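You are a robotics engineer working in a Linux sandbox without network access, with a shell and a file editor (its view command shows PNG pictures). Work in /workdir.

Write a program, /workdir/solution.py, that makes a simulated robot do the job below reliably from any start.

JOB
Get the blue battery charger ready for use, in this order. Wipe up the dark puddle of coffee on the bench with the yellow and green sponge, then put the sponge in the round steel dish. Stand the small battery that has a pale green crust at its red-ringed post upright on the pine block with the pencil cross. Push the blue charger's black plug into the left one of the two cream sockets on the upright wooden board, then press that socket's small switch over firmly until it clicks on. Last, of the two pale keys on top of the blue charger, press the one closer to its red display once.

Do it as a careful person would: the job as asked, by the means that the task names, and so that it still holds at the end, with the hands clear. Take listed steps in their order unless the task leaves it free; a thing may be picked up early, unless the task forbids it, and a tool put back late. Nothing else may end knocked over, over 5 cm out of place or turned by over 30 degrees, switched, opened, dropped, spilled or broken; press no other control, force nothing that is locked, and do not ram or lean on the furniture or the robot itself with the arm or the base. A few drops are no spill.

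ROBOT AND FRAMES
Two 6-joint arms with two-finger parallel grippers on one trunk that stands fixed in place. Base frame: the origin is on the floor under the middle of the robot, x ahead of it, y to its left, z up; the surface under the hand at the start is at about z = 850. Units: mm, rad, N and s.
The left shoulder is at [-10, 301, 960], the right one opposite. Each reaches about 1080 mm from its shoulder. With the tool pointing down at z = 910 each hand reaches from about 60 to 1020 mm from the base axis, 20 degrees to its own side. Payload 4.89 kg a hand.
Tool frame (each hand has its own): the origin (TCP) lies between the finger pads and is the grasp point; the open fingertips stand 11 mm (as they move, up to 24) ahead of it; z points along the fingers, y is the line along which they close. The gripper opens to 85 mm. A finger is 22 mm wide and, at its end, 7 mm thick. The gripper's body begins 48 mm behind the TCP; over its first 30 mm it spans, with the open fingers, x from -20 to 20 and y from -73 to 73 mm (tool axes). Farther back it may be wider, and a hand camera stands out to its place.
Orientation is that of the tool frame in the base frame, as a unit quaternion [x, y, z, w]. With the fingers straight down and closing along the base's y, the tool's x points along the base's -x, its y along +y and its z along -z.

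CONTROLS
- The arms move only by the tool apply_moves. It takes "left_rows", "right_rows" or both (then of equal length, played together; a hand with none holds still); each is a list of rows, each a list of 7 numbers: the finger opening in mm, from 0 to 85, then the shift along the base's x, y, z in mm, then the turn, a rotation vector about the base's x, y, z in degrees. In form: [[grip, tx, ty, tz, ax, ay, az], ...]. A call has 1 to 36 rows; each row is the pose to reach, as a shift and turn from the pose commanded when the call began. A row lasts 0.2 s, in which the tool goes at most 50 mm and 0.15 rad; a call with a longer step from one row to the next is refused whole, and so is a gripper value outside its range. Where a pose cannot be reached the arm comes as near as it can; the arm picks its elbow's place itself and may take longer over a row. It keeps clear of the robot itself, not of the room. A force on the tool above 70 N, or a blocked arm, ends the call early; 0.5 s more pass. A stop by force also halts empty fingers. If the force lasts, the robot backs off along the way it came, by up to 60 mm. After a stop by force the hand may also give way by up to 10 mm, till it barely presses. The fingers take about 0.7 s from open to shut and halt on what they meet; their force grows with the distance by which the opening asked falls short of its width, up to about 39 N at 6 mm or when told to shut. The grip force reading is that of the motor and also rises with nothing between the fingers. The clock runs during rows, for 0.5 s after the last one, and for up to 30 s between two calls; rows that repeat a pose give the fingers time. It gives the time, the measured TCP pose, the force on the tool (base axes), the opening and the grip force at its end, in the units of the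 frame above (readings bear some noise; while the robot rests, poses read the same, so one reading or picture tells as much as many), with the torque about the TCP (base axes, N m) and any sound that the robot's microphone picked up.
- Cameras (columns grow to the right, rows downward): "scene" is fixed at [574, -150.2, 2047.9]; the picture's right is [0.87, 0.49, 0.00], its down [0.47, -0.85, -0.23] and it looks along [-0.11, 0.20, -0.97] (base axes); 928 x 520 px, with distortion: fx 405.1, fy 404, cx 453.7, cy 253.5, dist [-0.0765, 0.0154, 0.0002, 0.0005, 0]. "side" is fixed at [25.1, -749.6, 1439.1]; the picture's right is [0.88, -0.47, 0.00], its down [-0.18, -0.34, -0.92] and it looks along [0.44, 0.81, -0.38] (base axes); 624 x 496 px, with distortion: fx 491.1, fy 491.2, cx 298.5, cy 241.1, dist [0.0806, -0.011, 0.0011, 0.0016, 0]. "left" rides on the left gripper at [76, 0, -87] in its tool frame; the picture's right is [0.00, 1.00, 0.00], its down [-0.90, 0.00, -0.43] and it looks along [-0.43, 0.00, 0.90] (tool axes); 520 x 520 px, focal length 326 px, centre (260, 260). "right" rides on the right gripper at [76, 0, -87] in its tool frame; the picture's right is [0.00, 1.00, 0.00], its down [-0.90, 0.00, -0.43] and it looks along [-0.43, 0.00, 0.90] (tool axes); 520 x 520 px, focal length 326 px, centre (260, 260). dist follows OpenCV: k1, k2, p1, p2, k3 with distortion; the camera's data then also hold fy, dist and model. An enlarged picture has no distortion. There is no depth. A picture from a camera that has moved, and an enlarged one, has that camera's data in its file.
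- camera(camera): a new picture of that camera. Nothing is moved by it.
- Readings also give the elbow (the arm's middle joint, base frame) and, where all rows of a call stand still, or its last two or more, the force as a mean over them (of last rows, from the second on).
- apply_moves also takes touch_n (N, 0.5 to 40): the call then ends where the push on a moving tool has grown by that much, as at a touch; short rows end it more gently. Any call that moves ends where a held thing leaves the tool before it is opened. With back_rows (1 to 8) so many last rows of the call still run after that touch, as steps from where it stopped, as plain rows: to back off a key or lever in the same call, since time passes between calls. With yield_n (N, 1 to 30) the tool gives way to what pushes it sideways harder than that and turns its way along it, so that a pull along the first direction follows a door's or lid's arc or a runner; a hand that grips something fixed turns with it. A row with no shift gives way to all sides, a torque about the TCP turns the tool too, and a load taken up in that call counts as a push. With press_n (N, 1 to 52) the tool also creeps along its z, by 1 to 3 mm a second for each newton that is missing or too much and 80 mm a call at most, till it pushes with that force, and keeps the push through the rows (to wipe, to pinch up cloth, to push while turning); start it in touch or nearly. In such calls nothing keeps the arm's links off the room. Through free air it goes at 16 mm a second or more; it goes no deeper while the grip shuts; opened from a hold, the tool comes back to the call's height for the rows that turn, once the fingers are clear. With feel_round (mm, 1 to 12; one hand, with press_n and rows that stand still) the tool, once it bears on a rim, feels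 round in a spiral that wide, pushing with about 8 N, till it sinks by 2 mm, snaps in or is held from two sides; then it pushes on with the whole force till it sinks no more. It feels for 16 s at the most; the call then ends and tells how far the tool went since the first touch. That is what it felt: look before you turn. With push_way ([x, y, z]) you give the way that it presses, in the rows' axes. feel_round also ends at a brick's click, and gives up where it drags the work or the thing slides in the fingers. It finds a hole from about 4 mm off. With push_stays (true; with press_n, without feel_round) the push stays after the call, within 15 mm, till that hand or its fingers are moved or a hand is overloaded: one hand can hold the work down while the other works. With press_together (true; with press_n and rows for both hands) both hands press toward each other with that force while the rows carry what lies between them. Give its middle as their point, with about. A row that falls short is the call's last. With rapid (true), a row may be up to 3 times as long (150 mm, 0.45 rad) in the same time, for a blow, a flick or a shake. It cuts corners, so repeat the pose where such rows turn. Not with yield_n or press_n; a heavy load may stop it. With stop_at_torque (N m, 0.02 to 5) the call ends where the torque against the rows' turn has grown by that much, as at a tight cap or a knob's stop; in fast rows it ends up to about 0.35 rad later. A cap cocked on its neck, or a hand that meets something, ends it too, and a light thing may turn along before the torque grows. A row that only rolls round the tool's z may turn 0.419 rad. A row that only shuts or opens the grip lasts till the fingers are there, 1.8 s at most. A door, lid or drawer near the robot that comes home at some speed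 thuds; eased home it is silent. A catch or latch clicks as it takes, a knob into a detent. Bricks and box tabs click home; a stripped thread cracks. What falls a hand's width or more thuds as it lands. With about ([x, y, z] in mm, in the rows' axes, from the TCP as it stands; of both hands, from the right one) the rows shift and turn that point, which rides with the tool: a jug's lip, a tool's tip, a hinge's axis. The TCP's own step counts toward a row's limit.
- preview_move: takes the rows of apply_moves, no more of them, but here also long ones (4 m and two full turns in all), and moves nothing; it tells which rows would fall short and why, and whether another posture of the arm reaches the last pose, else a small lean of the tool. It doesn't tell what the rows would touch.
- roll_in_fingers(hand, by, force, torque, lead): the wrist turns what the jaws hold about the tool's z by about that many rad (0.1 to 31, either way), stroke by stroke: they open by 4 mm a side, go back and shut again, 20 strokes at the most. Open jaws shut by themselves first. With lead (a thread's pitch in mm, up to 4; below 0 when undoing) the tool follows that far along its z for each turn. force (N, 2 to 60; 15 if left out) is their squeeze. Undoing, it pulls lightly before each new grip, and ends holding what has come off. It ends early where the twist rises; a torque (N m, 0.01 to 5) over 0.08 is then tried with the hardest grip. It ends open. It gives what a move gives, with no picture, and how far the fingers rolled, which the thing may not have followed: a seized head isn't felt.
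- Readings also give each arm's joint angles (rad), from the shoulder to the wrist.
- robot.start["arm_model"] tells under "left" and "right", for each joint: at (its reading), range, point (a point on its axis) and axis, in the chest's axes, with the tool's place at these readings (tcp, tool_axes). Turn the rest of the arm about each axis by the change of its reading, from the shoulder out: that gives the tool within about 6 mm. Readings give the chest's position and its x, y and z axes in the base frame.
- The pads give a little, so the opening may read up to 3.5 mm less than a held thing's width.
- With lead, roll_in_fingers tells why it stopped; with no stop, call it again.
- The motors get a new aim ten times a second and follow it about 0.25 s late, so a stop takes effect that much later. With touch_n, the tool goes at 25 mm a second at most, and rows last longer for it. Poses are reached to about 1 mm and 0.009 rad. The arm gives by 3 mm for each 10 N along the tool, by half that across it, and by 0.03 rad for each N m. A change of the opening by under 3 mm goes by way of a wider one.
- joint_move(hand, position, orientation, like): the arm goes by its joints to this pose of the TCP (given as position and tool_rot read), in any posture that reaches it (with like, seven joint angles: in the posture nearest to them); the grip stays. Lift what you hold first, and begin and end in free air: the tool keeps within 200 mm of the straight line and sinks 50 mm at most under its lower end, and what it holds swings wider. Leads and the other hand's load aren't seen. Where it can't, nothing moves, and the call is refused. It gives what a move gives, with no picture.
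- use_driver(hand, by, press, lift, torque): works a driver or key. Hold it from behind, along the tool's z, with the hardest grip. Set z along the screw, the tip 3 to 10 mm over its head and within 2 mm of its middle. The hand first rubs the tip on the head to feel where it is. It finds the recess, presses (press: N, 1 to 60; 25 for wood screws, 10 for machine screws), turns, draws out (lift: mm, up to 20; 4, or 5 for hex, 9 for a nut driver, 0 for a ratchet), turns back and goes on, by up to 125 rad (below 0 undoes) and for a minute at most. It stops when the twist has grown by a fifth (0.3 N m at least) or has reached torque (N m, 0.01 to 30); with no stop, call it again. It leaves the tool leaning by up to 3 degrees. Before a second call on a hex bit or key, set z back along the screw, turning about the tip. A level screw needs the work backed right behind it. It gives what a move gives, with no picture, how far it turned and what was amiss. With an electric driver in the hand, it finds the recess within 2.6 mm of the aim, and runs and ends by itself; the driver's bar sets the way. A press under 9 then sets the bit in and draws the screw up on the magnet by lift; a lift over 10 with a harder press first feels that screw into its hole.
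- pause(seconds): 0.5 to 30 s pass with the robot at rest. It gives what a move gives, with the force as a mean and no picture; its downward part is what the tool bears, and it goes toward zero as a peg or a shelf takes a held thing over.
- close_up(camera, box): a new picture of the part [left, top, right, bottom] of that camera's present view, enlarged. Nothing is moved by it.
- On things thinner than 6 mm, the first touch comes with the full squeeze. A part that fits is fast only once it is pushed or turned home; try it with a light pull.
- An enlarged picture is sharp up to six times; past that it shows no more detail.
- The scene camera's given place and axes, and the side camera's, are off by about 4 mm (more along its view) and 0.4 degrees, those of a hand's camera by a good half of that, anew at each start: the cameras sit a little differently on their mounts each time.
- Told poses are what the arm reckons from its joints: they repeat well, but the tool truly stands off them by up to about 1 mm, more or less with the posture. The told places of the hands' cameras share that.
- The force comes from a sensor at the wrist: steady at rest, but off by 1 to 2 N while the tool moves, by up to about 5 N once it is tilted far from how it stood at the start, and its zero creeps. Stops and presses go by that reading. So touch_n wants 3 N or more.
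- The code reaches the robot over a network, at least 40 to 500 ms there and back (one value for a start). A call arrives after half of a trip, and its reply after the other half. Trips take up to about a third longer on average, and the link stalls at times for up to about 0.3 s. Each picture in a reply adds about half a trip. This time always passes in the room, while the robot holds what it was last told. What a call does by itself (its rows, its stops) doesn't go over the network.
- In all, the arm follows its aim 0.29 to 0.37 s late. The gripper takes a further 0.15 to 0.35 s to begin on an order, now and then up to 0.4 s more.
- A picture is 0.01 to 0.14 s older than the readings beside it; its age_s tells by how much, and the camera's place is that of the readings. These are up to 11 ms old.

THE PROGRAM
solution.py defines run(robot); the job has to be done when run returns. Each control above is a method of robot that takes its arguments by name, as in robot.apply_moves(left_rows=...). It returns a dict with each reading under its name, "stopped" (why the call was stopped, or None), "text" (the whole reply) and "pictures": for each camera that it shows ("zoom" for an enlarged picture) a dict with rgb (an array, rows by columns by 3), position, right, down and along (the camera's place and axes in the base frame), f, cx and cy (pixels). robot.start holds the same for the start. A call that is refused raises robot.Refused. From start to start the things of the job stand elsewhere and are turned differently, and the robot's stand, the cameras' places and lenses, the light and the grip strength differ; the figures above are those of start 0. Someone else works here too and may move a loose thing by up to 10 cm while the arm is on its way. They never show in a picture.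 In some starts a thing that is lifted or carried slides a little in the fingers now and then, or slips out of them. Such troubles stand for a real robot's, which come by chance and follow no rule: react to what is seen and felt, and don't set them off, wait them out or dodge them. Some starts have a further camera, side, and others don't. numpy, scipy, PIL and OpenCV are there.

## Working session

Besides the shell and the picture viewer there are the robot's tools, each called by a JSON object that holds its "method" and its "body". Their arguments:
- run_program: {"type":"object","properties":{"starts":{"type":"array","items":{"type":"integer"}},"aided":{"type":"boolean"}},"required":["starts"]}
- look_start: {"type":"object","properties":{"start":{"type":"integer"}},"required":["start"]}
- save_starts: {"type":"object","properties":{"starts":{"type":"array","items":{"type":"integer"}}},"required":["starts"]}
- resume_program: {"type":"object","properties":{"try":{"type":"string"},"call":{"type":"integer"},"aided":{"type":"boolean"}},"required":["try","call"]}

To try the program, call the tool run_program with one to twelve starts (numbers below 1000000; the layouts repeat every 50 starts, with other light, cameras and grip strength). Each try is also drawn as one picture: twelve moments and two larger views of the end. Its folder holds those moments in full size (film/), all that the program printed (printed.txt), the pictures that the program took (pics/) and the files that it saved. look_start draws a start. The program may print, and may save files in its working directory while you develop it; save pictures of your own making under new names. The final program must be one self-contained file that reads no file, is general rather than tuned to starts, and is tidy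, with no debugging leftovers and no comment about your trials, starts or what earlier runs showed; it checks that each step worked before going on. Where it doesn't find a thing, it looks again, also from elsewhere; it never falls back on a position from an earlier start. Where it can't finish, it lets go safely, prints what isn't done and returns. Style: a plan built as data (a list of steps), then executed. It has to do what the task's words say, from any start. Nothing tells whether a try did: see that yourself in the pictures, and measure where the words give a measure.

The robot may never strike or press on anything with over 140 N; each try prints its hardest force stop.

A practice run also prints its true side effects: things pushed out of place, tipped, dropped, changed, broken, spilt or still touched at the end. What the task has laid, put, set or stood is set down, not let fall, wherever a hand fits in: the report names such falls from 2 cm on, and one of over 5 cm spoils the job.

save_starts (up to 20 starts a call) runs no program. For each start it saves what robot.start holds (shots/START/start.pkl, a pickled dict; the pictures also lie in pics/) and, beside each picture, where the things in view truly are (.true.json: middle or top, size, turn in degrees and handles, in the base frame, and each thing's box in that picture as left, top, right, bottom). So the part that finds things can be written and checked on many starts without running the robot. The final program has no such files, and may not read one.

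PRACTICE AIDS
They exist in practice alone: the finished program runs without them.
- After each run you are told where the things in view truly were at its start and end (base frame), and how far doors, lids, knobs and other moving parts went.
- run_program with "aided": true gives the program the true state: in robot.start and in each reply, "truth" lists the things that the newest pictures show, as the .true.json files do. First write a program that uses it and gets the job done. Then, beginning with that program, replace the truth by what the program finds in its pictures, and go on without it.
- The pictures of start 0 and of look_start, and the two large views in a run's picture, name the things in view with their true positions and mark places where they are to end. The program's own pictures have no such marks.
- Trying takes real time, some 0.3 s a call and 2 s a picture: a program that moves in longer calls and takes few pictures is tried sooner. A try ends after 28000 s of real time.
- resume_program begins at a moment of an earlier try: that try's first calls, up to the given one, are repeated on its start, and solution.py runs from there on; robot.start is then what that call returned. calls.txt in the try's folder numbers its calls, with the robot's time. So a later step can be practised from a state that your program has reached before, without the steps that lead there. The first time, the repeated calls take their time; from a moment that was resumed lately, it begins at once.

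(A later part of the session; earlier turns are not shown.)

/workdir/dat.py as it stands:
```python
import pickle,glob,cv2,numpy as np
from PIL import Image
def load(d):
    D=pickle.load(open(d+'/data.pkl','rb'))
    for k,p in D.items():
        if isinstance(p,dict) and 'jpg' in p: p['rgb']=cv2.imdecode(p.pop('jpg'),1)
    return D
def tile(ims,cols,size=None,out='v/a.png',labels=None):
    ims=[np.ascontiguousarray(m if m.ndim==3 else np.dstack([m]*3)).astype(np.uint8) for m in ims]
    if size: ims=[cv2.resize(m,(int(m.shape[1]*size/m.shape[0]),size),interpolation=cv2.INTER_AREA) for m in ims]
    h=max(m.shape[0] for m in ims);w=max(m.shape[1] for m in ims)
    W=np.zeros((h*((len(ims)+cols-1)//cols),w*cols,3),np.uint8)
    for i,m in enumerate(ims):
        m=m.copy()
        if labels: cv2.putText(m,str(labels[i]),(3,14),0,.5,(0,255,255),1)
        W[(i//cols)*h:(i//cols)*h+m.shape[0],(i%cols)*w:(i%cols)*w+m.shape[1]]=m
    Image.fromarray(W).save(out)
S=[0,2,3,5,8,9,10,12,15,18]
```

```bash
cd /workdir && cat src/i_power.py
```

```text
# ---------------------------------------------------------------- the plug, the switch and the key

PINS_DOWN = np.diag([1.0, -1.0, -1.0])
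PLUG_BALLS = np.array([(0, 0, -12.7, 20), (0, 0, 8, 14), (28, 0, -12.7, 8)], float)
BODY_WIDTH, SLEEVE_WIDTH = 35.5, 11.0
BODY_OPENING, SLEEVE_OPENING = 54.0, 32.0
TWIST_COST, HAND_OVER_COST = 100.0, 50.0
PLUG_REST = (-60, 270)          # from the socket
PLUG_LOOKOUTS = ((-120, 210), (-120, 30), (-120, 370), (-280, 120), (-280, 330), (0, 240))      # from the socket


def body_grasp(lean, spin, flip, beyond):
    """Tool pose in the plug's frame: across its body from behind, leaning away from the sleeve, the tips beyond its face."""
    tips = Pose([4, 0, beyond - 11 * math.sin(math.radians(lean))], turn("y", lean) @ turn("z", flip))
    return Pose(R=turn("z", spin)) @ tips.backed(tip_reach(BODY_WIDTH))


def sleeve_grasp(lean, roll, flip, beyond):
    """Tool pose in the plug's frame: across the sleeve, leaning toward the lead, the tips beyond its axis."""
    sine = math.sin(math.radians(lean))
    along = 20.5 + max(beyond * sine, -14 * sine) + 11 * math.cos(math.radians(lean))
    R = turn("x", roll) @ turn("y", -lean) @ turn("z", flip)
    return Pose(PLUG_MIDDLE + [along, 0, 0], R).backed(tip_reach(SLEEVE_WIDTH) - beyond)


BODY_GRASPS = [(0.3 * abs(lean - 40) + 0.25 * abs(spin) + 2 * (3.5 - beyond), body_grasp(lean, spin, flip, beyond))
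               for beyond in (3.5, 0.0) for lean in (40, 33, 48, 55) for spin in (0, 15, -15, 30, -30) for flip in (0, 180)]


def slant_of(pose):
    return angle_between(pose.R[:, 2], -UP)


def twist_cost(winding):
    """The cost of bringing the plug to the socket with that winding; a full turn too few or too many coils the lead."""
    return TWIST_COST * (abs(winding - 180) > 180)


def hands_gap(left, right):
    """The gap between both hands at a hand-over, their fingers counting as a little thinner."""
    def balls(pose, opening):
        return placed(pose, np.vstack([finger_balls(opening) - [0, 0, 0, 4], HAND_BALLS]))
    return ball_gap(balls(left, SLEEVE_OPENING), balls(right, BODY_OPENING))


class Job(Chores):
    """The plug, the switch and the key."""

    socket_measured = plug_left_in = key_pressed = False
    keys = first_shown = None
    tries_in_hand = key_tried = 0
    failed_grasps = ()
    winding = -30.0         # heading of the plug's sleeve, counted on through whole turns; 90 with the lead straight

    def failed_before(self, grasp):
        return any(grasp.angle_to(failed) < 22 for failed in self.failed_grasps)

    def swing(self, hand, start, end):
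        """How far (degrees, anticlockwise) a hand turns between two poses, by the way that its wrist allows."""
        first, last = (self.rig.arms[hand].solve(pose) for pose in (start, end))
        return last["yaw"] - first["yaw"] if first and last else 0.0

    def winding_at(self, hand, pose):
        return self.winding + self.swing(hand, self.counted_at[hand], pose)

    def count_winding(self):
        """Adds to the winding how far the hand that holds the plug has turned since the last count."""
        holders = [hand for hand in self.held if self.held[hand][0] == "plug"]
        if holders:
            self.winding = self.winding_at(holders[-1], self.rig.pose(holders[-1]))
        self.counted_at = {hand: self.rig.pose(hand) for hand in HANDS}

    def release(self, hand, opening):
        self.count_winding()
        super().release(hand, opening)

    def resting_poses(self, hand):
        """The plug is best put down in the open, with its lead untwisted."""
        name, inside, _ = self.held[hand]
        if name != "plug":
            return super().resting_poses(hand)
        places = (vec(*(self.known["sockets"].p[:2] + PLUG_REST), BENCH + PIN_LENGTH), self.taken_from[name].p)
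        poses = [(40 * far + 2 * abs(pitch), Pose(place, turn("z", way) @ turn("y", pitch) @ PINS_DOWN))
                 for far, place in enumerate(places) for pitch in (0, -25, 25) for way in range(0, 360, 30)]
        poses = [(cost, pose) for cost, pose in poses + [(60, self.taken_from[name])]
                 if self.room.gap(hand, pose @ inside.inv(), ("arm",)) > 0 and slant_of(pose @ inside.inv()) < 65]
        return [pose for _, pose in sorted(poses, key=lambda pair: pair[0] + abs(self.winding_at(hand, pair[1] @ inside.inv()) - 50))]

    def view_along(self, hand, point, way, radius, distance=250.0):
        """An enlarged view of a point, from the free place that looks most nearly along a way."""
        def direction(angles):
            return turn("z", angles[0]) @ turn("y", -angles[1]) @ -UP
        angles = sorted(((azimuth, slant) for azimuth in range(-150, 151, 15) for slant in (10, 23, 36, 48, 60, 72, 82)),
                        key=lambda pair: angle_between(direction(pair), way))
        poses = (camera_pose(point, *pair, distance + further) for pair in angles for further in (0, 70))
        self.room.travel_to_any(hand, (pose for pose in poses if self.room.in_sight(pose, point, ("plug", "sockets"))), 22.0)
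        return close_picture(self.rig, hand, point, radius)

    def measure_socket(self):
        """Finds the left socket's slots from two places, and makes sure that its neighbour is on its right."""
        for nearest in (210, 250, 290):
            rough, views, slots = self.known["sockets"], [], []
            for side in (55, -55):
                poses = [camera_pose(rough.p + [0, side, -10], 0, slant, nearest + further)
                         for further in (0, 40, 80) for slant in (72, 60)]
                self.make_way("right", poses[0])
                self.room.travel_to_any("right", poses)
                views.append(close_picture(self.rig, "right", rough.p, 55))
                slots.append(max((find_slots(views[-1], rough.backed(back)) for back in range(-24, 49, 12)),
                                 key=lambda found: found[0])[1])
            pair = find_sockets(picture(self.rig, "right"), (rough.p, 130))
            if pair and all(point is not None for point in slots):
                point, miss = crossing(views, slots)
                if miss < 1.5 and abs(point[1] - pair[1].p[1]) < 35 and abs(point[2] - SOCKET_HEIGHT) < 12:
                    self.known["sockets"], self.socket_measured = Pose(point, FACING), True
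                    return
            self.search(["sockets"])
        raise Trouble("could not make out the socket's slots")

    def measure_lying_plug(self):
        """The full pose of the plug on the bench, looked for before the sockets first and then farther afield."""
        socket, refuted = self.known["sockets"].p, []
        places = [self.known.pop("plug").p] if "plug" in self.known else []
        for place in places + [socket + [x, y, 0] for x, y in PLUG_LOOKOUTS]:
            try:
                self.room.travel_to_any("right", hovering([*place[:2], BENCH], 270))
            except Trouble:
                continue
            sightings = find_plugs(self.look("right"), (place, 190))
            for _, near in sorted(sightings, key=lambda found: found[0] * (-1.0 if found[1][0] < socket[0] else -0.6))[:2]:
                if any(np.linalg.norm(near - other) < 25 for other in refuted):
                    continue
                self.known["plug"] = Pose(near - 9 * UP, DOWN)
                try:
                    views = [self.view_along("right", near, vec(*way), 62) for way in ((0.3, 1, -1), (1, 0, -1.2), (0.3, -1, -1))]
                    self.known["plug"], score = PlugFit(views).best(plug_guesses(views, near))
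                except Trouble:
                    score = 0.0
                if score > 0.5:
                    return self.known["plug"]
                refuted.append(near)
                del self.known["plug"]
        raise Trouble("could not find the plug")

    def fit_held_plug(self, hand, views, slack):
        """The held plug's pose from the views, the last of them the hand's own; None if it cannot be made out.

        The views' places are set right by it."""
        self.check_hold(hand)
        _, inside, width = self.held[hand]
        tool = self.rig.pose(hand)
        about = tool.backed(8 - tip_reach(width))
        guesses = [about @ Pose(R=turn("y", angle)) @ about.inv() @ tool @ inside for angle in (0, 12, -12, 25, -25)]
        if hand == "left":
            guesses += [guess @ Pose(PLUG_MIDDLE, turn("x", roll)) @ Pose(-PLUG_MIDDLE)
                        for guess in guesses[:3] for roll in (20, -20, 45, -45)]
        fit = PlugFit(views, finger_parts(tool, width), [slack] * (len(views) - 1) + [0.4])
        plug, score = fit.best(guesses)
        if score < 0.5:
            plug, score = fit.best([guess.shifted(shift) for guess in guesses[:5] for shift in np.r_[7 * tool.R.T[::2], -7 * tool.R.T[::2]]])
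        for view, offset in zip(views, fit.offsets):
            view.at -= offset[:2] @ view.axes[:2]
        return plug if score > 0.45 else None

    def measure_held_plug(self, hand):
        """Measures how the plug sits in a hand, with that hand's camera and views from the other's."""
        middle = (self.rig.pose(hand) @ self.held[hand][1])(vec(4, 0, -6))
        if hand == "right":
            ways = [vec(1, -0.9, -0.15), vec(0.55, -1, -0.15), vec(0, -1, -0.4)]
            views = [self.view_along("left", middle + [14, 0, 0], way, 60) for way in ways]
        else:
            views = [self.view_along("right", middle, way, 48) for way in (vec(1, 0.15, -0.5), vec(0.1, 1, -0.75))]
        views.append(close_picture(self.rig, hand, middle, 48))
        plug = self.fit_held_plug(hand, views, 2.0)
        if plug is None:
            raise Trouble(f"could not make out how the plug sits in the {hand} hand")
        self.sits(hand, self.rig.pose(hand).inv() @ plug, PLUG_BALLS)
        return plug, views

    def slots_by_plug(self, views):
        """The socket's frame, set right by views whose errors the plug in them has shown."""
        socket = self.known["sockets"]
        weight, pull = np.diag(vec(1.5, 0.6, 1.2) ** -2), np.zeros(3)
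        for view in views:
            _, point = find_slots(view, socket)
            if point is not None and np.linalg.norm(point - socket.p) < 9:
                ray = unit(point - view.at)
                across = (np.eye(3) - np.outer(ray, ray)) / 0.35 ** 2
                weight, pull = weight + across, pull + across @ (point - socket.p)
        return socket.shifted(np.linalg.solve(weight, pull))

    def fits_socket(self, grasp, short=6.0, far=80.0):
        """Whether a hand that holds the plug like this can bring it from far (mm) before the socket to a little short of home."""
        home = self.known["sockets"].backed(short) @ grasp
        body = self.room.body("right", home, BODY_OPENING)
        return (body is not None and slant_of(home) < 86 and self.room.things_gap(body[1], ("plug",)) > 6
                and self.room.things_gap(body[0], ("plug",)) > -2
                and self.room.gap("right", self.known["sockets"].backed(far) @ grasp, ("plug", "arm"), BODY_WIDTH) > 10)

    def direct_grasps(self, plug):
        """Grasps of the lying plug with which the right hand can also push it in: (cost, hand, grasp)."""
        for cost, grasp in BODY_GRASPS:
            pose = plug @ grasp
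            if (slant_of(pose) < 58 and not self.failed_before(grasp)
                    and self.approach_gap("right", pose, BODY_OPENING) > 10 and self.fits_socket(grasp)):
                swing = self.swing("right", pose, self.known["sockets"] @ grasp)
                yield cost + 0.04 * abs(swing) + 0.1 * slant_of(pose) + twist_cost(self.winding + swing), "right", grasp

    def lifting_grasps(self, plug, leans, beyond):
        """Grasps of the lying plug's sleeve, for the left hand, that leave room for the right one: (cost, hand, grasp)."""
        partners = [grasp for cost, grasp in BODY_GRASPS if cost < 5 and self.fits_socket(grasp)]
        for lean, roll, flip in itertools.product(leans, range(-180, 180, 15), (0, 180)):
            grasp = sleeve_grasp(lean, roll, flip, beyond)
            pose = plug @ grasp
            if slant_of(pose) < 50 and not self.failed_before(grasp):
                gap = self.approach_gap("left", pose, SLEEVE_OPENING)
                room = max(hands_gap(grasp, partner) for partner in partners) if gap > 5 else 0
                meeting = self.meeting(grasp, pose, self.winding, partners) if room > 9 else None
                if meeting:
                    cramped = max(14 - gap, 0) + max(14 - room, 0) + 0.1 * slant_of(pose) + 11 * abs(pose.R[2, 1])
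                    yield HAND_OVER_COST + cramped + meeting[0], "left", grasp

    def meeting(self, grasp, now, winding, partners):
        """Where the left hand, which holds the plug by a grasp, can offer it to the right: (cost, its pose), or None."""
        partners = [partner for partner in partners if hands_gap(grasp, partner) > 9][:6]
        socket, options = self.known["sockets"], []
        for way, pitch, roll in itertools.product(range(0, 181, 30), (-20, 0, 20), range(-100, 101, 20)):
            R = turn("z", way) @ turn("y", pitch) @ turn("x", roll) @ PINS_DOWN
            for extra, place in ((0, (-85, 235, 25)), (1, (-70, 290, 70))):
                plug = Pose(socket.p + place, R)
                left = plug @ grasp
                if slant_of(left) < 82 and self.rig.arms["left"].reaches(left):
                    first = self.swing("left", now, left)
                    for partner in partners:
                        right = plug @ partner
                        slants = slant_of(left), slant_of(right)
                        if slants[1] < 82 and self.rig.arms["right"].reaches(right):
                            second = self.swing("right", right, socket @ partner)
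                            cost = 0.05 * (sum(slants) + max(slants)) + 0.02 * abs(way - 90) + 0.01 * (abs(first) + abs(second))
                            options.append((extra + cost + twist_cost(winding + first + second), len(options), left, right))
        for cost, _, left, right in sorted(options)[:200]:
            if (self.room.gap("left", left, ("plug", "arm"), SLEEVE_WIDTH) > 20
                    and ball_gap(self.room.body("left", left)[1], self.room.body("right", right)[1]) > 12
                    and self.approach_gap("right", right, BODY_OPENING) > 20):
                return cost, left
        return None

    def grasp_plug(self, hand, plug, grasp, opening, widths, blockers=()):
        """Brings the fingers round the plug, with a last look at it on the way, and shuts them."""
        self.room.travel(hand, (plug @ grasp).backed(75), ignore=("plug",))
        shift = plug_shift(close_picture(self.rig, hand, plug(PLUG_MIDDLE), 60), plug, blockers)
        if shift is None or np.linalg.norm(shift) > 7:
            raise Trouble("the plug is no longer where it was")
        self.known["plug"] = plug = plug.shifted(shift)
        self.failed_grasps += (grasp,)
        self.rig.set_grip(hand, opening)
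        self.rig.move(hand, (plug @ grasp).backed(38), mm=15)
        if self.rig.feel(hand, plug @ grasp, 6.0) and np.linalg.norm(self.rig.pose(hand).p - (plug @ grasp).p) > 4:
            self.rig.move(hand, (plug @ grasp).backed(75), mm=15)
            raise Trouble("the fingers met something on their way round the plug")
        self.count_winding()
        self.close_on(hand, "plug", 0, widths, PLUG_BALLS)
        self.failed_grasps = self.failed_grasps[:-1]

    def draw_plug_clear(self, plug):
        """Pinches the lead where the hand has room, and slides the plug away from what stands near it."""
        middle = plug(PLUG_MIDDLE + [55, 0, 0])
        views = [self.view_along("right", middle, plug.R[:, 0] * along + np.cross(UP, plug.R[:, 0]) * across - UP, 100)
                 for along, across in ((-0.3, 0.7), (-0.3, -0.7), (0, 0))]
        pinches = []
        for count, frame in enumerate(trace_lead(views, plug)):
            for roll, pitch, flip in itertools.product((0, 20, -20, 35, -35), (0, 25, -25), (0, 180)):
                R = turn("z", heading(frame.R[:, 0])) @ turn("x", roll) @ turn("y", pitch) @ turn("z", flip) @ DOWN
                pinch = Pose(frame.p, R).backed(tip_reach(0) - min(12.0, frame.p[2] - BENCH))
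                pinches.append((1.2 * count + 0.1 * slant_of(pinch), len(pinches), pinch))
        pinch = next((pinch for _, _, pinch in sorted(pinches)
                      if self.approach_gap("right", pinch, SLEEVE_OPENING) > 4.5), None)
        if pinch is None:
            raise NoRoom("neither hand can get at the plug or its lead")
        balls, free = placed(plug, PLUG_BALLS), self.known["sockets"].p[:2] + PLUG_LOOKOUTS[0]

        def merit(shift):
            gaps = [self.room.things_gap(balls + [*(part * shift), 0], ("plug",)) for part in (0, 0.3, 0.6, 1)]
            blocked = min(gaps) < min(gaps[0], 0) - 2 or self.room.way_gap("right", [pinch, pinch.shifted(shift)], ("plug",), 8) < 2
            return min(gaps[-1], 70) - 0.2 * np.linalg.norm((plug.p + shift)[:2] - free) - 500 * blocked
        shift = max((60 * turn("z", way)[:, 0] for way in range(0, 360, 15)), key=merit)
        self.room.travel("right", pinch.backed(75), ignore=("plug",))
        self.rig.set_grip("right", SLEEVE_OPENING)
        self.rig.feel("right", pinch, 5.0, mm=5.0)
        self.rig.set_grip("right", 0)
        self.rig.feel("right", self.rig.pose("right").shifted(shift + 3 * UP), 12.0, mm=5.0)
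        self.rig.set_grip("right", SLEEVE_OPENING)
        self.rig.move("right", self.rig.pose("right").backed(90), mm=20)
        self.known["plug"], self.failed_grasps = plug.shifted(shift), ()

    def take_plug(self):
        self.park("left")
        plug = self.measure_lying_plug()
        self.winding += wrap(heading(plug.R[:, 0]) - self.winding)
        options = list(self.direct_grasps(plug))
        if not any(cost < HAND_OVER_COST for cost, _, _ in options):
            options += self.lifting_grasps(plug, (40, 30, 20, 10), 8.0)
        for beyond in (6.0, 4.0):
            options = options or list(self.lifting_grasps(plug, (20, 10, 0, -10), beyond))
        if not options:
            self.draw_plug_clear(plug)
            raise Trouble("the plug had to be drawn clear first")
        _, hand, grasp = min(options, key=lambda option: option[0])
        if hand == "right":
            self.grasp_plug(hand, plug, grasp, BODY_OPENING, (31, 39))
        else:
            self.park("right")
            self.grasp_plug(hand, plug, grasp, SLEEVE_OPENING, (6, 16))
        self.rise(hand, 135, pace=14.0)
        self.check_hold(hand)

    def hand_over(self):
        ranked = sorted(BODY_GRASPS, key=lambda pair: pair[0] + 20 * self.failed_before(pair[1]))
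        partners = [grasp for _, grasp in ranked if self.fits_socket(grasp)]
        for _ in range(3):
            self.count_winding()
            meeting = self.meeting(self.held["left"][1].inv(), self.rig.pose("left"), self.winding, partners)
            if meeting is None:
                break
            self.make_way("left", meeting[1])
            self.room.travel("left", meeting[1], mm=20, degrees=5)
            plug, _ = self.measure_held_plug("left")
            left = self.rig.pose("left")
            free = [grasp for grasp in partners if hands_gap(left, plug @ grasp) > 6
                    and self.approach_gap("right", plug @ grasp, BODY_OPENING) > 12
                    and ball_gap(self.room.body("left", left)[1], self.room.body("right", plug @ grasp)[1]) > 10]
            if free:
                grasp = min(free, key=lambda grasp: twist_cost(
                    self.winding_at("left", left) + self.swing("right", plug @ grasp, self.known["sockets"] @ grasp)))
                self.grasp_plug("right", plug, grasp, BODY_OPENING, (31, 39), finger_parts(left, self.rig.opening("left")))
                return
        raise Trouble("the hands cannot meet at the plug")

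    def line_up(self):
        """Holds the plug before the slots, measures both and closes in; gives the socket's frame as it shows beside the plug."""
        for _ in range(5):
            before = self.held["right"][1]
            if not self.fits_socket(before.inv(), 11.0, 50.0):
                self.put_back()
                raise Trouble("the plug has turned too far in the fingers")
            stage = self.known["sockets"].backed(46) @ before.inv()
            self.make_way("right", stage)
            self.room.travel("right", stage, mm=20, degrees=5)
            _, views = self.measure_held_plug("right")
            if before.angle_to(self.held["right"][1]) < 4.5:
                aim = self.slots_by_plug(views[:2])
                if self.close_in(aim, views[2]):
                    return aim
        raise Trouble("the plug keeps turning in the fingers")

    def close_in(self, aim, side_view):
        """Brings the pins near the slots, and makes up for any turn that the lead gives the plug on meeting the board.

        Tells whether the plug has settled."""
        for _ in range(4):
            inside = self.held["right"][1]
            near = aim.backed(PIN_LENGTH + 5) @ inside.inv()
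            if not self.fits_socket(inside.inv(), 11.0, 50.0) or self.room.gap("right", near, ("plug", "sockets")) < 3:
                break
            self.rig.move("right", near, mm=5, degrees=2)
            views = [close_picture(self.rig, hand, (near @ inside)(vec(4, 0, -6)), 48) for hand in HANDS]
            views[0].at = side_view.at.copy()
            plug = self.fit_held_plug("right", views, 0.4)
            if plug is None or plug.angle_to(self.rig.pose("right") @ inside) < 2.5:
                return True
            self.sits("right", self.rig.pose("right").inv() @ plug, PLUG_BALLS)
        self.rig.move("right", self.rig.pose("right").shifted([-24, 0, 0]), mm=5)
        return False

    def push(self, newtons, **search):
        """Presses toward the board with the right hand for a while."""
        self.rig.play("right", [self.rig.pose("right")] * 10, press_n=newtons, push_way=[1, 0, 0], **search)

    def ease_pins_in(self, aim):
        """Creeps forward with the plug, feeling round if the pins land beside the slots.

        Tells whether they went in, by their depth and by how they resist a light pull."""
        inside = self.held["right"][1]

        def depth():
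            return PIN_LENGTH + (aim.inv() @ self.rig.pose("right") @ inside).p[2]
        free = self.rig.wrench("right")[0]
        for _ in range(10):
            self.rig.play("right", [aim.backed(PIN_LENGTH - depth() - 1.4) @ inside.inv()])
            if depth() > 3 or free - self.rig.wrench("right")[0] > 3:
                break
        if depth() < 3:
            self.push(16.0, feel_round=1.5 + 0.5 * self.tries_in_hand)
        for newtons in (16.0, 22.0):
            if 2.5 < depth() < 9.5:
                self.push(newtons)
        least = max(depth() - 3, 5.0)
        for _ in range(8):
            if depth() < least:
                break
            self.rig.play("right", [self.rig.pose("right").shifted([-2, 0, 0])] * 3)
            if self.rig.wrench("right")[0] - free > 3:
                self.push(22.0)
                return True
        return False

    def insert_plug(self):
        """Starts the plug in the socket and lets go of it once it is felt to be in."""
        aim = self.line_up()
        inside = self.held["right"][1]
        if self.room.gap("right", aim @ inside.inv(), ("plug", "sockets")) < 8:
            self.park("left")
        self.rig.listen()
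        started = self.ease_pins_in(aim)
        self.check_hold("right")
        if not started and not self.rig.heard("snap"):
            self.rig.move("right", self.rig.pose("right").shifted([-32, 0, 0]), mm=5)
            raise Trouble("the pins did not go into the slots")
        self.release("right", BODY_OPENING)
        self.plug_left_in = True
        self.rig.move("right", self.rig.pose("right").backed(70), mm=12)

    def push_plug_home(self):
        """Presses on the middle of the plug's back, with a corner of the shut fingers, till it snaps in."""
        socket = self.known["sockets"]
        home = Pose(socket(vec(9.5, 0, -30.7)), turn("y", -60) @ DOWN).backed(tip_reach(0))
        self.park("left")
        self.room.travel("right", home.shifted([-50, 0, 0]), ignore=("plug",))
        self.rig.set_grip("right", 0)
        self.rig.move("right", home.shifted([-20, 0, 0]), mm=10)
        self.plug_left_in = self.rig.feel("right", home.shifted([12, 0, 0]), 5.0, mm=2.0)
        for newtons in (30.0, 42.0, 52.0):
            if self.plug_left_in and (newtons == 30.0 or not self.rig.heard("snap")):
                self.push(newtons)
                self.plug_left_in = self.rig.pose("right").p[0] < home.p[0] + 14
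        self.rig.move("right", home.shifted([-50, 0, 0]), mm=15)
        if not self.plug_left_in:
            self.known["plug"] = Pose([socket.p[0] - 80, socket.p[1] + 40, BENCH + 17], DOWN)
            raise Trouble("the plug did not stay in the socket")
        self.known["plug"] = socket
        if not self.rig.heard("snap"):
            shift = plug_shift(self.view_along("left", socket(PLUG_MIDDLE), vec(0, -1, -0.4), 55), socket)
            if shift is None or shift[0] < -3:
                raise Trouble("the plug does not go home")

    def plug_in(self):
        if not self.socket_measured:
            self.measure_socket()
        if self.tries_in_hand >= 3:
            self.put_back()
        if not self.held and not self.plug_left_in:
            self.tries_in_hand = 0
            self.take_plug()
        if self.held:
            self.tries_in_hand += 1
        if "left" in self.held:
            if "right" not in self.held:
                self.hand_over()
            self.release("left", SLEEVE_OPENING)
            self.rig.move("left", self.rig.pose("left").backed(90), mm=15)
            self.rig.set_grip("left", OPEN)
            self.park("left")
        if "right" in self.held:
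            self.insert_plug()
        self.push_plug_home()

    def read_charger(self):
        """The two keys and the lit marks of the display, from a close look with the left hand."""
        for count in range(6):
            if count == 3:
                self.search(["charger"])
            display = self.known["charger"].p
            self.room.travel_to_any("left", hovering(display + [10, -30, 0], 130 + 30 * (count % 3), (0, 50, -50)[count % 3]))
            view = close_picture(self.rig, "left", display, 120)
            keys, marks = find_keys(view, display), display_marks(view, display)
            if keys is not None and marks is not None:
                return keys, marks
        raise Trouble("could not make out the charger's keys and display")

    def switch_on(self):
        socket = self.known["sockets"]

        def tips_at(across, back=0.0):
            return Pose(socket(LEVER_PIVOT + [9, across, -19]), turn("y", -25) @ DOWN).backed(tip_reach(0) + back)
        self.park("left")
        self.room.travel("right", tips_at(30, 70))
        self.rig.set_grip("right", 0)
        self.rig.move("right", tips_at(30), mm=12)
        self.rig.feel("right", tips_at(-6), 25.0, mm=3.0)
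        self.rig.move("right", tips_at(22), mm=10)
        self.rig.move("right", tips_at(22, 70), mm=20)
        self.rig.set_grip("right", OPEN)
        self.park("right")
        self.keys, self.first_shown = self.read_charger()
        if self.first_shown.sum() * MARK_MM ** 2 < 25:
            self.push_plug_home()
            raise Trouble("the charger's display stays dark")

    def press_key(self):
        """Presses the key, unless a press has already been heard or has changed the display."""
        if not self.key_pressed and self.key_tried:
            self.keys, shown = self.read_charger()
            self.key_pressed = marks_differ(shown, self.first_shown)
        if self.key_pressed:
            return
        near, far = self.keys
        top = pointing_down(near, wrap(heading(near - far) - 90, 180)).backed(tip_reach(0))
        self.room.travel("left", top.backed(60))
        self.rig.set_grip("left", 0)
        self.rig.move("left", top.backed(9), mm=12)
        poses = [top.backed(back) for back in np.arange(7.5, -9, -1.5)] + [top.backed(0), top.backed(12), top.backed(25)]
        self.rig.listen()
        self.rig.play("left", poses, touch_n=7.0 + 4 * self.key_tried, back_rows=3)
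        self.key_tried, self.key_pressed = self.key_tried + 1, self.rig.heard("click")
        self.rig.move("left", top.backed(90), mm=25)
        self.rig.set_grip("left", OPEN)
        if not marks_differ(self.read_charger()[1], self.first_shown) and not self.key_pressed:
            raise Trouble("the key did not click and the display is unchanged")
```

```bash
cd /workdir && cat pics.py && python pics.py 024_start119 4 380 198 200 202 205 208 230 253 305; ls runs/024_start119 runs/024_start119/film
```

```text
# usage: pics.py RUN cols size (call numbers | regex of who)
import sys,re
from dat import *
D=load('runs/'+sys.argv[1]); ks=[k for k in D if isinstance(k,int)]
sel=[]
for a in sys.argv[4:]: sel+=[int(a)] if a.isdigit() else [k for k in ks if re.search(a,D[k]['who'])]
tile([D[k]['rgb'] for k in sel],int(sys.argv[2]),int(sys.argv[3]),labels=[f"{k} {D[k]['cam']}" for k in sel]); print(sel)
[198, 200, 202, 205, 208, 230, 253, 305]
runs/024_start119:
calls.txt
data.pkl
film
film.png
log.txt
pics
printed.txt
solution.py
states.pkl

runs/024_start119/film:
00_0s.png
01_27s.png
02_70s.png
03_97s.png
04_123s.png
05_158s.png
06_232s.png
07_305s.png
08_378s.png
09_472s.png
10_623s.png
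11_763s.png
```

View /workdir/v/a.png

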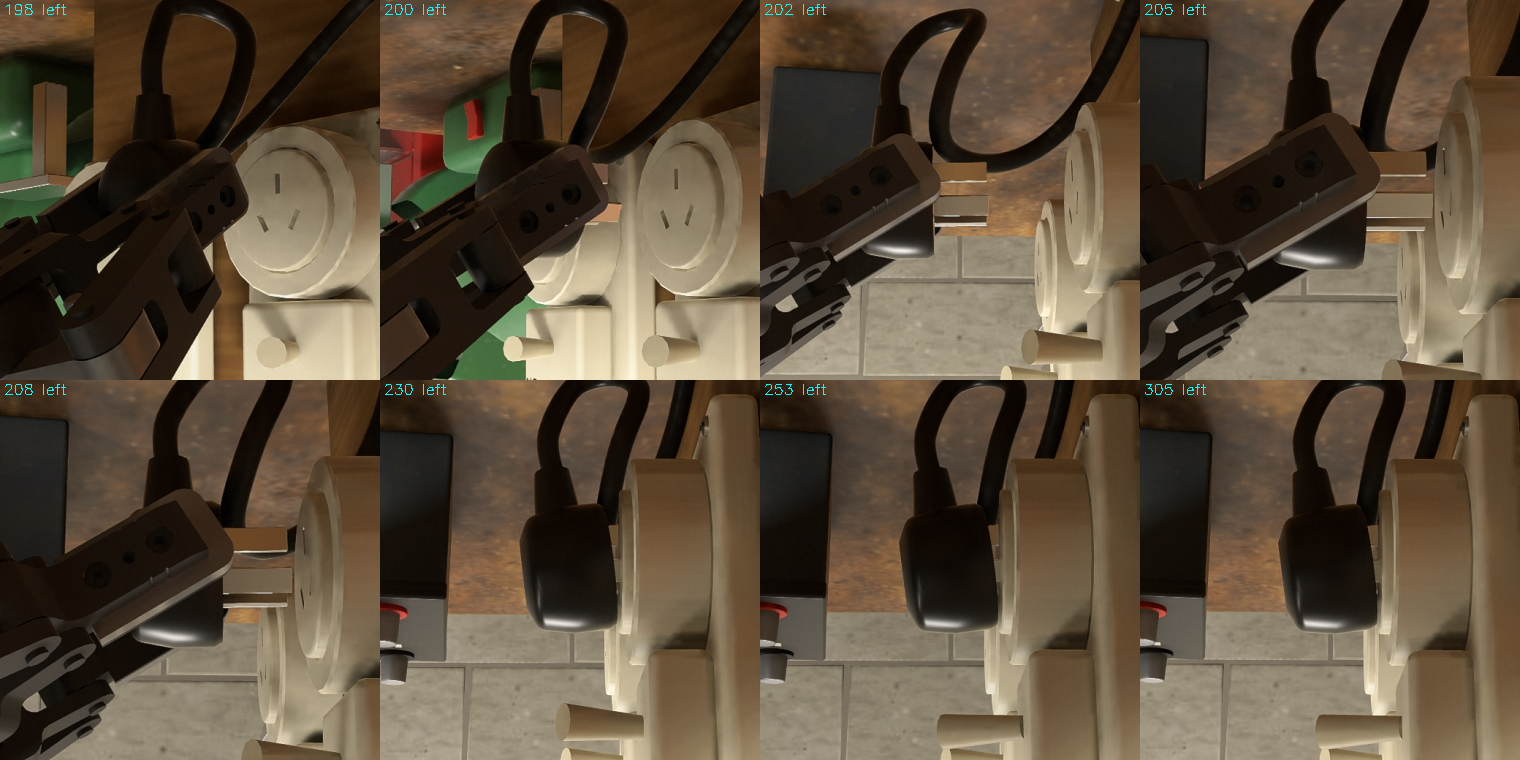

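```bash
cd /workdir && for d in runs/017_* runs/019_* runs/020_* runs/023_*; do s=$(grep -c "heard:.*snap" $d/log.txt); echo "$(basename $d) snap=$s $(grep -h 'Trying to\|Not done' $d/printed.txt | cut -c1-130 | tr '\n' '|' | cut -c1-420)"; done
```

```text
017_start20 snap=0 
017_start21 snap=0 Trying to stand the battery on the block: the fingers met something on their way round the battery.|Trying to push the plug into the left socket: neither hand can get at the plug.|Trying to push the plug into the left socket: neither hand can get at the plug.|Trying to push the plug into the left socket: neither hand can get at the plug.|Trying to push the plug into the left socket: neither hand can get at the plug.|
017_start22 snap=0 
017_start23 snap=0 Trying to stand the battery on the block: the fingers met something on their way round the battery.|Trying to switch the socket on: the left hand has no room.|Trying to switch the socket on: the left hand has no room.|Trying to switch the socket on: the left hand has no room.|Not done: switch the socket on; press the key nearer the display; take the hands clear.|
017_start24 snap=0 
017_start25 snap=0 
017_start26 snap=0 Trying to put the sponge in the dish: the left hand has no clear way.|Trying to put the sponge in the dish: the left hand has no clear way.|Trying to put the sponge in the dish: the left hand has no clear way.|Trying to put the sponge in the dish: the left hand has no clear way.|Trying to put the sponge in the dish: the left hand has no clear way.|Not done: put the sponge in the dish; stand the battery on the block; 
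017_start27 snap=0 Trying to stand the battery on the block: the block is no longer where it was.|
017_start28 snap=0 
017_start29 snap=0 
019_start21 snap=0 Trying to stand the battery on the block: the fingers met something on their way round the battery.|Trying to push the plug into the left socket: the plug had to be drawn clear first.|
019_start23 snap=0 Trying to put the sponge in the dish: the dish does not stay in its place.|Trying to push the plug into the left socket: the plug has turned too far in the fingers.|
019_start26 snap=0 
019_start30 snap=0 Trying to stand the battery on the block: the block is no longer where it was.|
019_start31 snap=0 Trying to stand the battery on the block: the fingers met something on their way round the battery.|Trying to stand the battery on the block: the right hand was stopped on its way: stopped in row 6 (right hand): the held thing lef|
019_start32 snap=0 Trying to push the plug into the left socket: the plug has turned too far in the fingers.|Trying to push the plug into the left socket: the pins did not go into the slots.|Trying to push the plug into the left socket: the plug has turned too far in the fingers.|Trying to push the plug into the left socket: the plug had to be drawn clear first.|Trying to push the plug into the left socket: the plug had to be drawn cle
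019_start33 snap=0 Trying to stand the battery on the block: the fingers met something on their way round the battery.|Trying to stand the battery on the block: there is no room for the hand at the battery.|Trying to stand the battery on the block: there is no room for the hand at the battery.|Trying to stand the battery on the block: there is no room for the hand at the battery.|Trying to stand the battery on the block: there is no ro
019_start34 snap=0 
019_start35 snap=0 Trying to stand the battery on the block: the battery does not hang well in the fingers.|
019_start36 snap=0 
019_start37 snap=0 
019_start38 snap=0 
020_start100 snap=0 Trying to stand the battery on the block: the fingers met something on their way round the battery.|
020_start105 snap=0 
020_start107 snap=0 
020_start110 snap=0 
020_start115 snap=0 Trying to push the plug into the left socket: the pins did not go into the slots.|
020_start170 snap=0 Trying to push the plug into the left socket: the right hand fell short of its aim.|Trying to push the plug into the left socket: the right hand fell short of its aim.|Trying to push the plug into the left socket: the right hand fell short of its aim.|
020_start177 snap=0 
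020_start32 snap=0 Trying to stand the battery on the block: the fingers met something on their way round the battery.|
020_start33 snap=0 Trying to stand the battery on the block: the fingers met something on their way round the battery.|
020_start72 snap=0 Trying to stand the battery on the block: the fingers met something on their way round the battery.|
020_start73 snap=0 
020_start88 snap=0 
023_start101 snap=0 
023_start111 snap=0 
023_start112 snap=0 
023_start113 snap=0 Trying to push the plug into the left socket: the left hand missed the plug.|Trying to push the plug into the left socket: the left hand missed the plug.|
023_start117 snap=0 
023_start118 snap=0 
023_start119 snap=0 Trying to push the plug into the left socket: the pins did not go into the slots.|Trying to push the plug into the left socket: the plug has turned too far in the fingers.|Trying to push the plug into the left socket: the plug had to be drawn clear first.|Trying to push the plug into the left socket: the plug had to be drawn clear first.|Trying to push the plug into the left socket: the plug had to be drawn clear fir
023_start120 snap=0 Trying to push the plug into the left socket: the right hand has no clear way.|Trying to see that the sponge and the battery have stayed in place: could not get a good look at the block.|Trying to see that the sponge and the battery have stayed in place: could not get a good look at the block.|Trying to see that the sponge and the battery have stayed in place: could not get a good look at the block.|Not done: see tha
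023_start121 snap=0 Trying to stand the battery on the block: the fingers met something on their way round the battery.|Trying to push the plug into the left socket: the plug had to be drawn clear first.|
023_start125 snap=0 
023_start131 snap=0 Trying to stand the battery on the block: the fingers met something on their way round the battery.|
023_start135 snap=0 Trying to stand the battery on the block: the fingers met something on their way round the battery.|
```

```bash
cd /workdir && cat src/g_job.py src/z_run.py
```

```text
# ---------------------------------------------------------------- looking and handling

FINDERS = {"sockets": find_sockets, "charger": find_charger, "puddle": find_puddle, "sponge": find_sponge,
           "dish": find_dish, "block": find_block, "battery": find_battery}
BACK_AREA = (vec(720, 0, BENCH), (240, 620))
LOOKOUTS = (("left", (380, 280, 1300)), ("right", (380, -285, 1300)), ("right", (440, -370, 1280)),
            ("left", (420, 100, 1220)), ("left", (400, 520, 1220)), ("right", (500, -220, 1220)),
            ("right", (300, -60, 1200)), ("left", (600, 300, 1250)))


def pointing_down(point, yaw=0.0):
    return Pose(point, turn("z", yaw) @ DOWN)


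def hovering(point, height, yaw=0.0):
    """Poses for a look down at a point, the best first."""
    return [pointing_down([point[0] - back, point[1], point[2] + height + higher], yaw + swing)
            for higher in (0, 50, 110) for back in (0, 50) for swing in (0, 40, -40)]


def apart(a, b):
    """Level distance (mm) and turn (degrees) between two poses of a box."""
    return np.linalg.norm((a.p - b.p)[:2]), abs(wrap(heading(a.R[:, 0]) - heading(b.R[:, 0]), 180))


class Bench:
    """Finding, taking and putting down things."""

    def __init__(self, robot):
        self.rig = Rig(robot)
        self.room = Room(self.rig)
        self.known, self.load = self.room.known, self.room.load
        self.held = {}              # hand: (name, the thing's pose in the tool frame, opening when taken)
        self.taken_from = {}
        self.wet = None             # points of the puddle as first seen

    def blind_spots(self, view, camera, with_load=True):
        for hand in HANDS:
            if hand != camera:
                view.hide_balls(self.room.arm_balls(hand))
            if with_load and hand in self.held:
                name, inside, _ = self.held[hand]
                for low, high in SOLIDS[name]:
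                    view.hide((self.rig.pose(hand) @ inside)(corners(np.array(low) - 5, np.array(high) + 5)))
        return view

    def look(self, camera):
        return self.blind_spots(picture(self.rig, camera), camera)

    def calibrate(self, hand, picture_data):
        """Measures how a hand's camera sits; tells whether that worked."""
        error, share = mount_error(picture_data, self.rig.opening(hand))
        if share > 0.6:
            self.rig.camera_error[hand] = error
        return share > 0.6

    def detect(self, view, name, area):
        """A finder's result; the sponge may also lie in the dish or on the block, the battery stand on the block."""
        found = FINDERS[name](view, area)
        for support, floor in (("dish", BENCH + DISH_FLOOR), ("block", BENCH + BLOCK_SIZE[2])):
            if support in self.known and (name, support) in (("sponge", "dish"), ("sponge", "block"), ("battery", "block")):
                under = self.known[support]
                if np.all(np.abs(under.p - area[0])[:2] < np.array(area[1]) + 50):
                    raised = FINDERS[name](view, (under.p, 150), floor)
                    if raised and box_gaps(np.array([[*raised[1].p[:2], under.p[2], 0]]), under, *SOLIDS[support][-1])[0] <= 0:
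                        found = raised
        return found

    def block_covered(self):
        """Whether the battery was last seen or left on top of the block, which it then hides."""
        return "battery" in self.known and self.known["battery"].p[2] > BENCH + BATTERY_SIZE[2] + BLOCK_SIZE[2] / 2

    def search(self, names):
        """Looks over the bench from one place after another till the things are found."""
        scores = {}

        def note(view, trust):
            for name in names:
                if scores.get(name, 0) < 0.8:
                    found = self.detect(view, name, BACK_AREA if name in ("sockets", "charger") else BENCH_AREA)
                    if found and trust * found[0] > scores.get(name, 0):
                        scores[name], self.known[name] = trust * found[0], found[1]
        if self.held:
            self.put_back()
            raise Trouble(f"the {names[0]} is no longer where it was")
        for count, (hand, point) in enumerate(LOOKOUTS):
            try:
                self.make_way(hand, pointing_down(point))
                self.room.travel(hand, pointing_down(point))
            except Trouble:
                continue
            note(self.look(hand), 1.0)
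            if count == 5 and len(scores) < len(names):
                note(self.look("scene"), 0.6)
            if len(scores) == len(names) and (count >= 4 or min(scores.values()) > 0.7):
                return
        if len(scores) < len(names):
            raise Trouble("could not find the " + " or the ".join(name for name in names if name not in scores))

    def make_way(self, hand, pose):
        """Sends the other hand to its rest if it is near the pose."""
        body = self.room.body(hand, pose)
        if body is not None and ball_gap(np.vstack(body), self.room.arm_balls(OTHER[hand])) < 60:
            self.park(OTHER[hand])

    def park(self, hand):
        if np.linalg.norm(self.rig.pose(hand).p - REST[hand].p) > 10:
            self.room.travel(hand, REST[hand])

    def locate(self, hand, name, height=210.0, reach=190.0):
        """The thing's pose from a close look; searches the bench if it has gone. Also gives that view."""
        for _ in range(4):
            last = self.known[name]
            ahead = (70, 0, 0) if hand in self.held else (0, 0, 0)
            self.make_way(hand, hovering(last.p + ahead, height)[0])
            self.room.travel_to_any(hand, hovering(last.p + ahead, height))
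            view = self.look(hand)
            found = self.detect(view, name, (last.p, reach))
            if found is None:
                self.search([name])
                continue
            self.known[name] = found[1]
            if np.linalg.norm((found[1].p - last.p)[:2]) < 45:
                return found, view
        raise Trouble(f"could not get a good look at the {name}")

    def approach_gap(self, hand, pose, opening, name="plug"):
        """The least gap while a hand comes straight in to a grasp on the named thing."""
        return min(self.room.gap(hand, pose.backed(back), (name, "arm"), opening) for back in (0, 30, 70))

    def best_grasp(self, hand, name, depth, width, shifts):
        """The freest grasp across a box: (gap, pose, opening)."""
        top, options = self.known[name], []
        for flip in (0, 180):
            for shift in shifts:
                for pitch in (0, 14, -14, 28, -28):
                    for opening in (OPEN, width + 11):
                        pose = top @ Pose([shift, 0, -depth], turn("y", pitch) @ turn("z", flip) @ DOWN)
                        gap = self.approach_gap(hand, pose, opening, name)
                        if gap > -50:
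                            twist = abs(self.rig.arms[hand].solve(pose)["joints"][5])
                            cost = 0.1 * abs(shift) + 0.12 * abs(pitch) + 0.01 * twist + 0.1 * (OPEN - opening)
                            options.append((min(gap, 7.0) - cost, gap, pose, opening))
        return max(options, key=lambda option: option[0])[1:] if options else (-999.0, None, OPEN)

    def reach_round(self, hand, name, depth, width, shifts):
        """Brings the open fingers round a box, looking again at the last moment; False if there is no room."""
        self.locate(hand, name)
        for _ in range(4):
            planned = self.known[name]
            gap, grasp, opening = self.best_grasp(hand, name, depth, width, shifts)
            if gap < -1:
                return False
            self.make_way(hand, grasp)
            self.room.travel(hand, grasp.backed(depth + 85))
            found = self.detect(self.look(hand), name, (planned.p, 150))
            if found is None:
                self.locate(hand, name)
                continue
            self.known[name] = found[1]
            distance, angle = apart(found[1], planned)
            if distance < 9 and angle < 9:
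                _, grasp, opening = self.best_grasp(hand, name, depth, width, shifts)
                self.rig.set_grip(hand, opening)
                self.rig.move(hand, grasp.backed(depth + 36), mm=25)
                if self.rig.feel(hand, grasp, 7.0, mm=5.0) and np.linalg.norm(self.rig.pose(hand).p - grasp.p) > 7:
                    self.rig.move(hand, grasp.backed(depth + 85), mm=25)
                    raise Trouble(f"the fingers met something on their way round the {name}")
                return True
        raise Trouble(f"the {name} does not stay in its place")

    def close_on(self, hand, name, opening, widths, balls):
        """Shuts the fingers and notes the thing as held; its width must be within the widths."""
        width = self.rig.set_grip(hand, opening)
        if not widths[0] < width < widths[1] or self.rig.now[hand + "_finger_force"] < 2.5:
            self.rig.set_grip(hand, max(widths[1] + 12, 30))
            raise Trouble(f"the {hand} hand missed the {name}")
        inside = self.rig.pose(hand).inv() @ self.known[name]
        self.held[hand], self.load[hand] = (name, inside, width), (name, placed(inside, balls))
        if OTHER[hand] not in self.held:
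            self.taken_from[name] = self.known[name]

    def sits(self, hand, inside, balls):
        """Notes a new pose of the held thing in the tool frame."""
        name, _, width = self.held[hand]
        self.held[hand], self.load[hand] = (name, inside, width), (name, placed(inside, balls))

    def holds(self, hand):
        return (hand in self.held and self.rig.now[hand + "_finger_force"] > 2.0
                and self.rig.opening(hand) > 0.7 * self.held[hand][2])

    def check_hold(self, hand):
        if not self.holds(hand):
            raise Trouble(f"the {hand} hand lost what it held")

    def release(self, hand, opening):
        name, inside, _ = self.held.pop(hand)
        self.load[hand] = None
        if not any(other[0] == name for other in self.held.values()):
            self.known[name] = self.rig.pose(hand) @ inside
        self.rig.set_grip(hand, opening)

    def carrying(self, hand, top):
        """The tool pose that brings the held box's top to a pose, whichever way round suits the wrist."""
        inside, here = self.held[hand][1], self.rig.pose(hand)
        poses = [top @ Pose(R=turn("z", flip)) @ inside.inv() for flip in (0, 180)]
        return max(poses, key=lambda pose: min(self.room.way_gap(hand, [here, pose], ("block", "dish", "plug")), 10)
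                   - 0.03 * here.angle_to(pose))

    def rise(self, hand, mm, pace=25.0):
        self.rig.move(hand, self.rig.pose(hand).shifted(mm * UP), mm=pace)

    def recover(self):
        """After a trouble: forgets what has slipped away, and takes empty hands up out of it."""
        self.rig.call("pause", seconds=1.0)
        for hand in HANDS:
            if hand in self.held and not self.holds(hand):
                name, inside, width = self.held[hand]
                self.release(hand, min(width + 20, OPEN))
                fallen = self.known[name]
                self.known[name] = (Pose([*fallen.p[:2], BENCH + 17], DOWN) if name == "plug" else
                                    flat_pose([*fallen.p[:2], BENCH - SOLIDS[name][0][0][2]], heading(fallen.R[:, 0])))
            if hand not in self.held:
                here = self.rig.pose(hand)
                if self.room.gap(hand, here) < 25:
                    self.rig.play(hand, self.rig.steps(hand, [here.backed(70)], 15, 5))
                self.rig.set_grip(hand, OPEN)

    def set_down(self, hand):
        """Lowers what the hand holds till it stands, lets go and draws back."""
        name, _, width = self.held[hand]
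        here = self.rig.pose(hand)
        self.rig.feel(hand, Pose([*here.p[:2], BENCH + 20], here.R), 12.0 if name == "battery" else 4.0)
        self.release(hand, width + 28)
        self.rig.move(hand, self.rig.pose(hand).backed(90), mm=20)
        self.rig.set_grip(hand, OPEN)

    def resting_poses(self, hand):
        return [self.taken_from[self.held[hand][0]]]

    def put_back(self):
        """Sets down whatever is held, where it was taken from."""
        if len(self.held) == 2:
            self.release("left", 32.0)
            self.recover()
        for hand in list(self.held):
            name, inside, _ = self.held[hand]
            try:
                self.park(OTHER[hand])
                self.room.travel_to_any(hand, [(pose @ inside.inv()).shifted(45 * UP) for pose in self.resting_poses(hand)],
                                        least=0.0, margin=4.0, mm=20)
            except Trouble:
                print(f"The {name} is set down where the hand is.")
            self.set_down(hand)

    def look_afresh(self):
        self.put_back()
        self.search(["dish"] + ([] if self.block_covered() else ["block"]) + ["sponge", "battery", "charger"])

    def let_go(self):
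        self.recover()
        self.put_back()
        self.clear_hands()

    def clear_hands(self):
        for hand in HANDS:
            self.park(hand)


# ---------------------------------------------------------------- the plan

PLAN = [
    {"what": "find the things on the bench", "do": "look_round", "tries": 2},
    {"what": "wipe up the coffee", "do": "wipe_up_coffee", "tries": 5},
    {"what": "put the sponge in the dish", "do": "stow_sponge", "tries": 5},
    {"what": "stand the battery on the block", "do": "stand_battery", "tries": 8},
    {"what": "push the plug into the left socket", "do": "plug_in", "tries": 12},
    {"what": "switch the socket on", "do": "switch_on", "tries": 3},
    {"what": "press the key nearer the display", "do": "press_key", "tries": 3},
    {"what": "see that the sponge and the battery have stayed in place", "do": "see_all_holds", "tries": 3},
    {"what": "take the hands clear", "do": "clear_hands", "tries": 2},
]


def attempt(job, step):
    """Carries out one step of the plan, afresh after each trouble; tells whether it worked."""
    last = None
    for _ in range(step["tries"]):
        try:
            if last:
                job.recover()
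            if isinstance(last, NoRoom):
                job.look_afresh()
            getattr(job, step["do"])()
            return True
        except (Trouble, job.rig.robot.Refused) as trouble:
            print(f"Trying to {step['what']}: {trouble}.")
            last = trouble
    return False


def run(robot):
    job = Job(robot)
    for index, step in enumerate(PLAN):
        if not attempt(job, step):
            attempt(job, {"what": "let go safely", "do": "let_go", "tries": 2})
            print("Not done: " + "; ".join(later["what"] for later in PLAN[index:]) + ".")
            return
    print("The job is done.")
```

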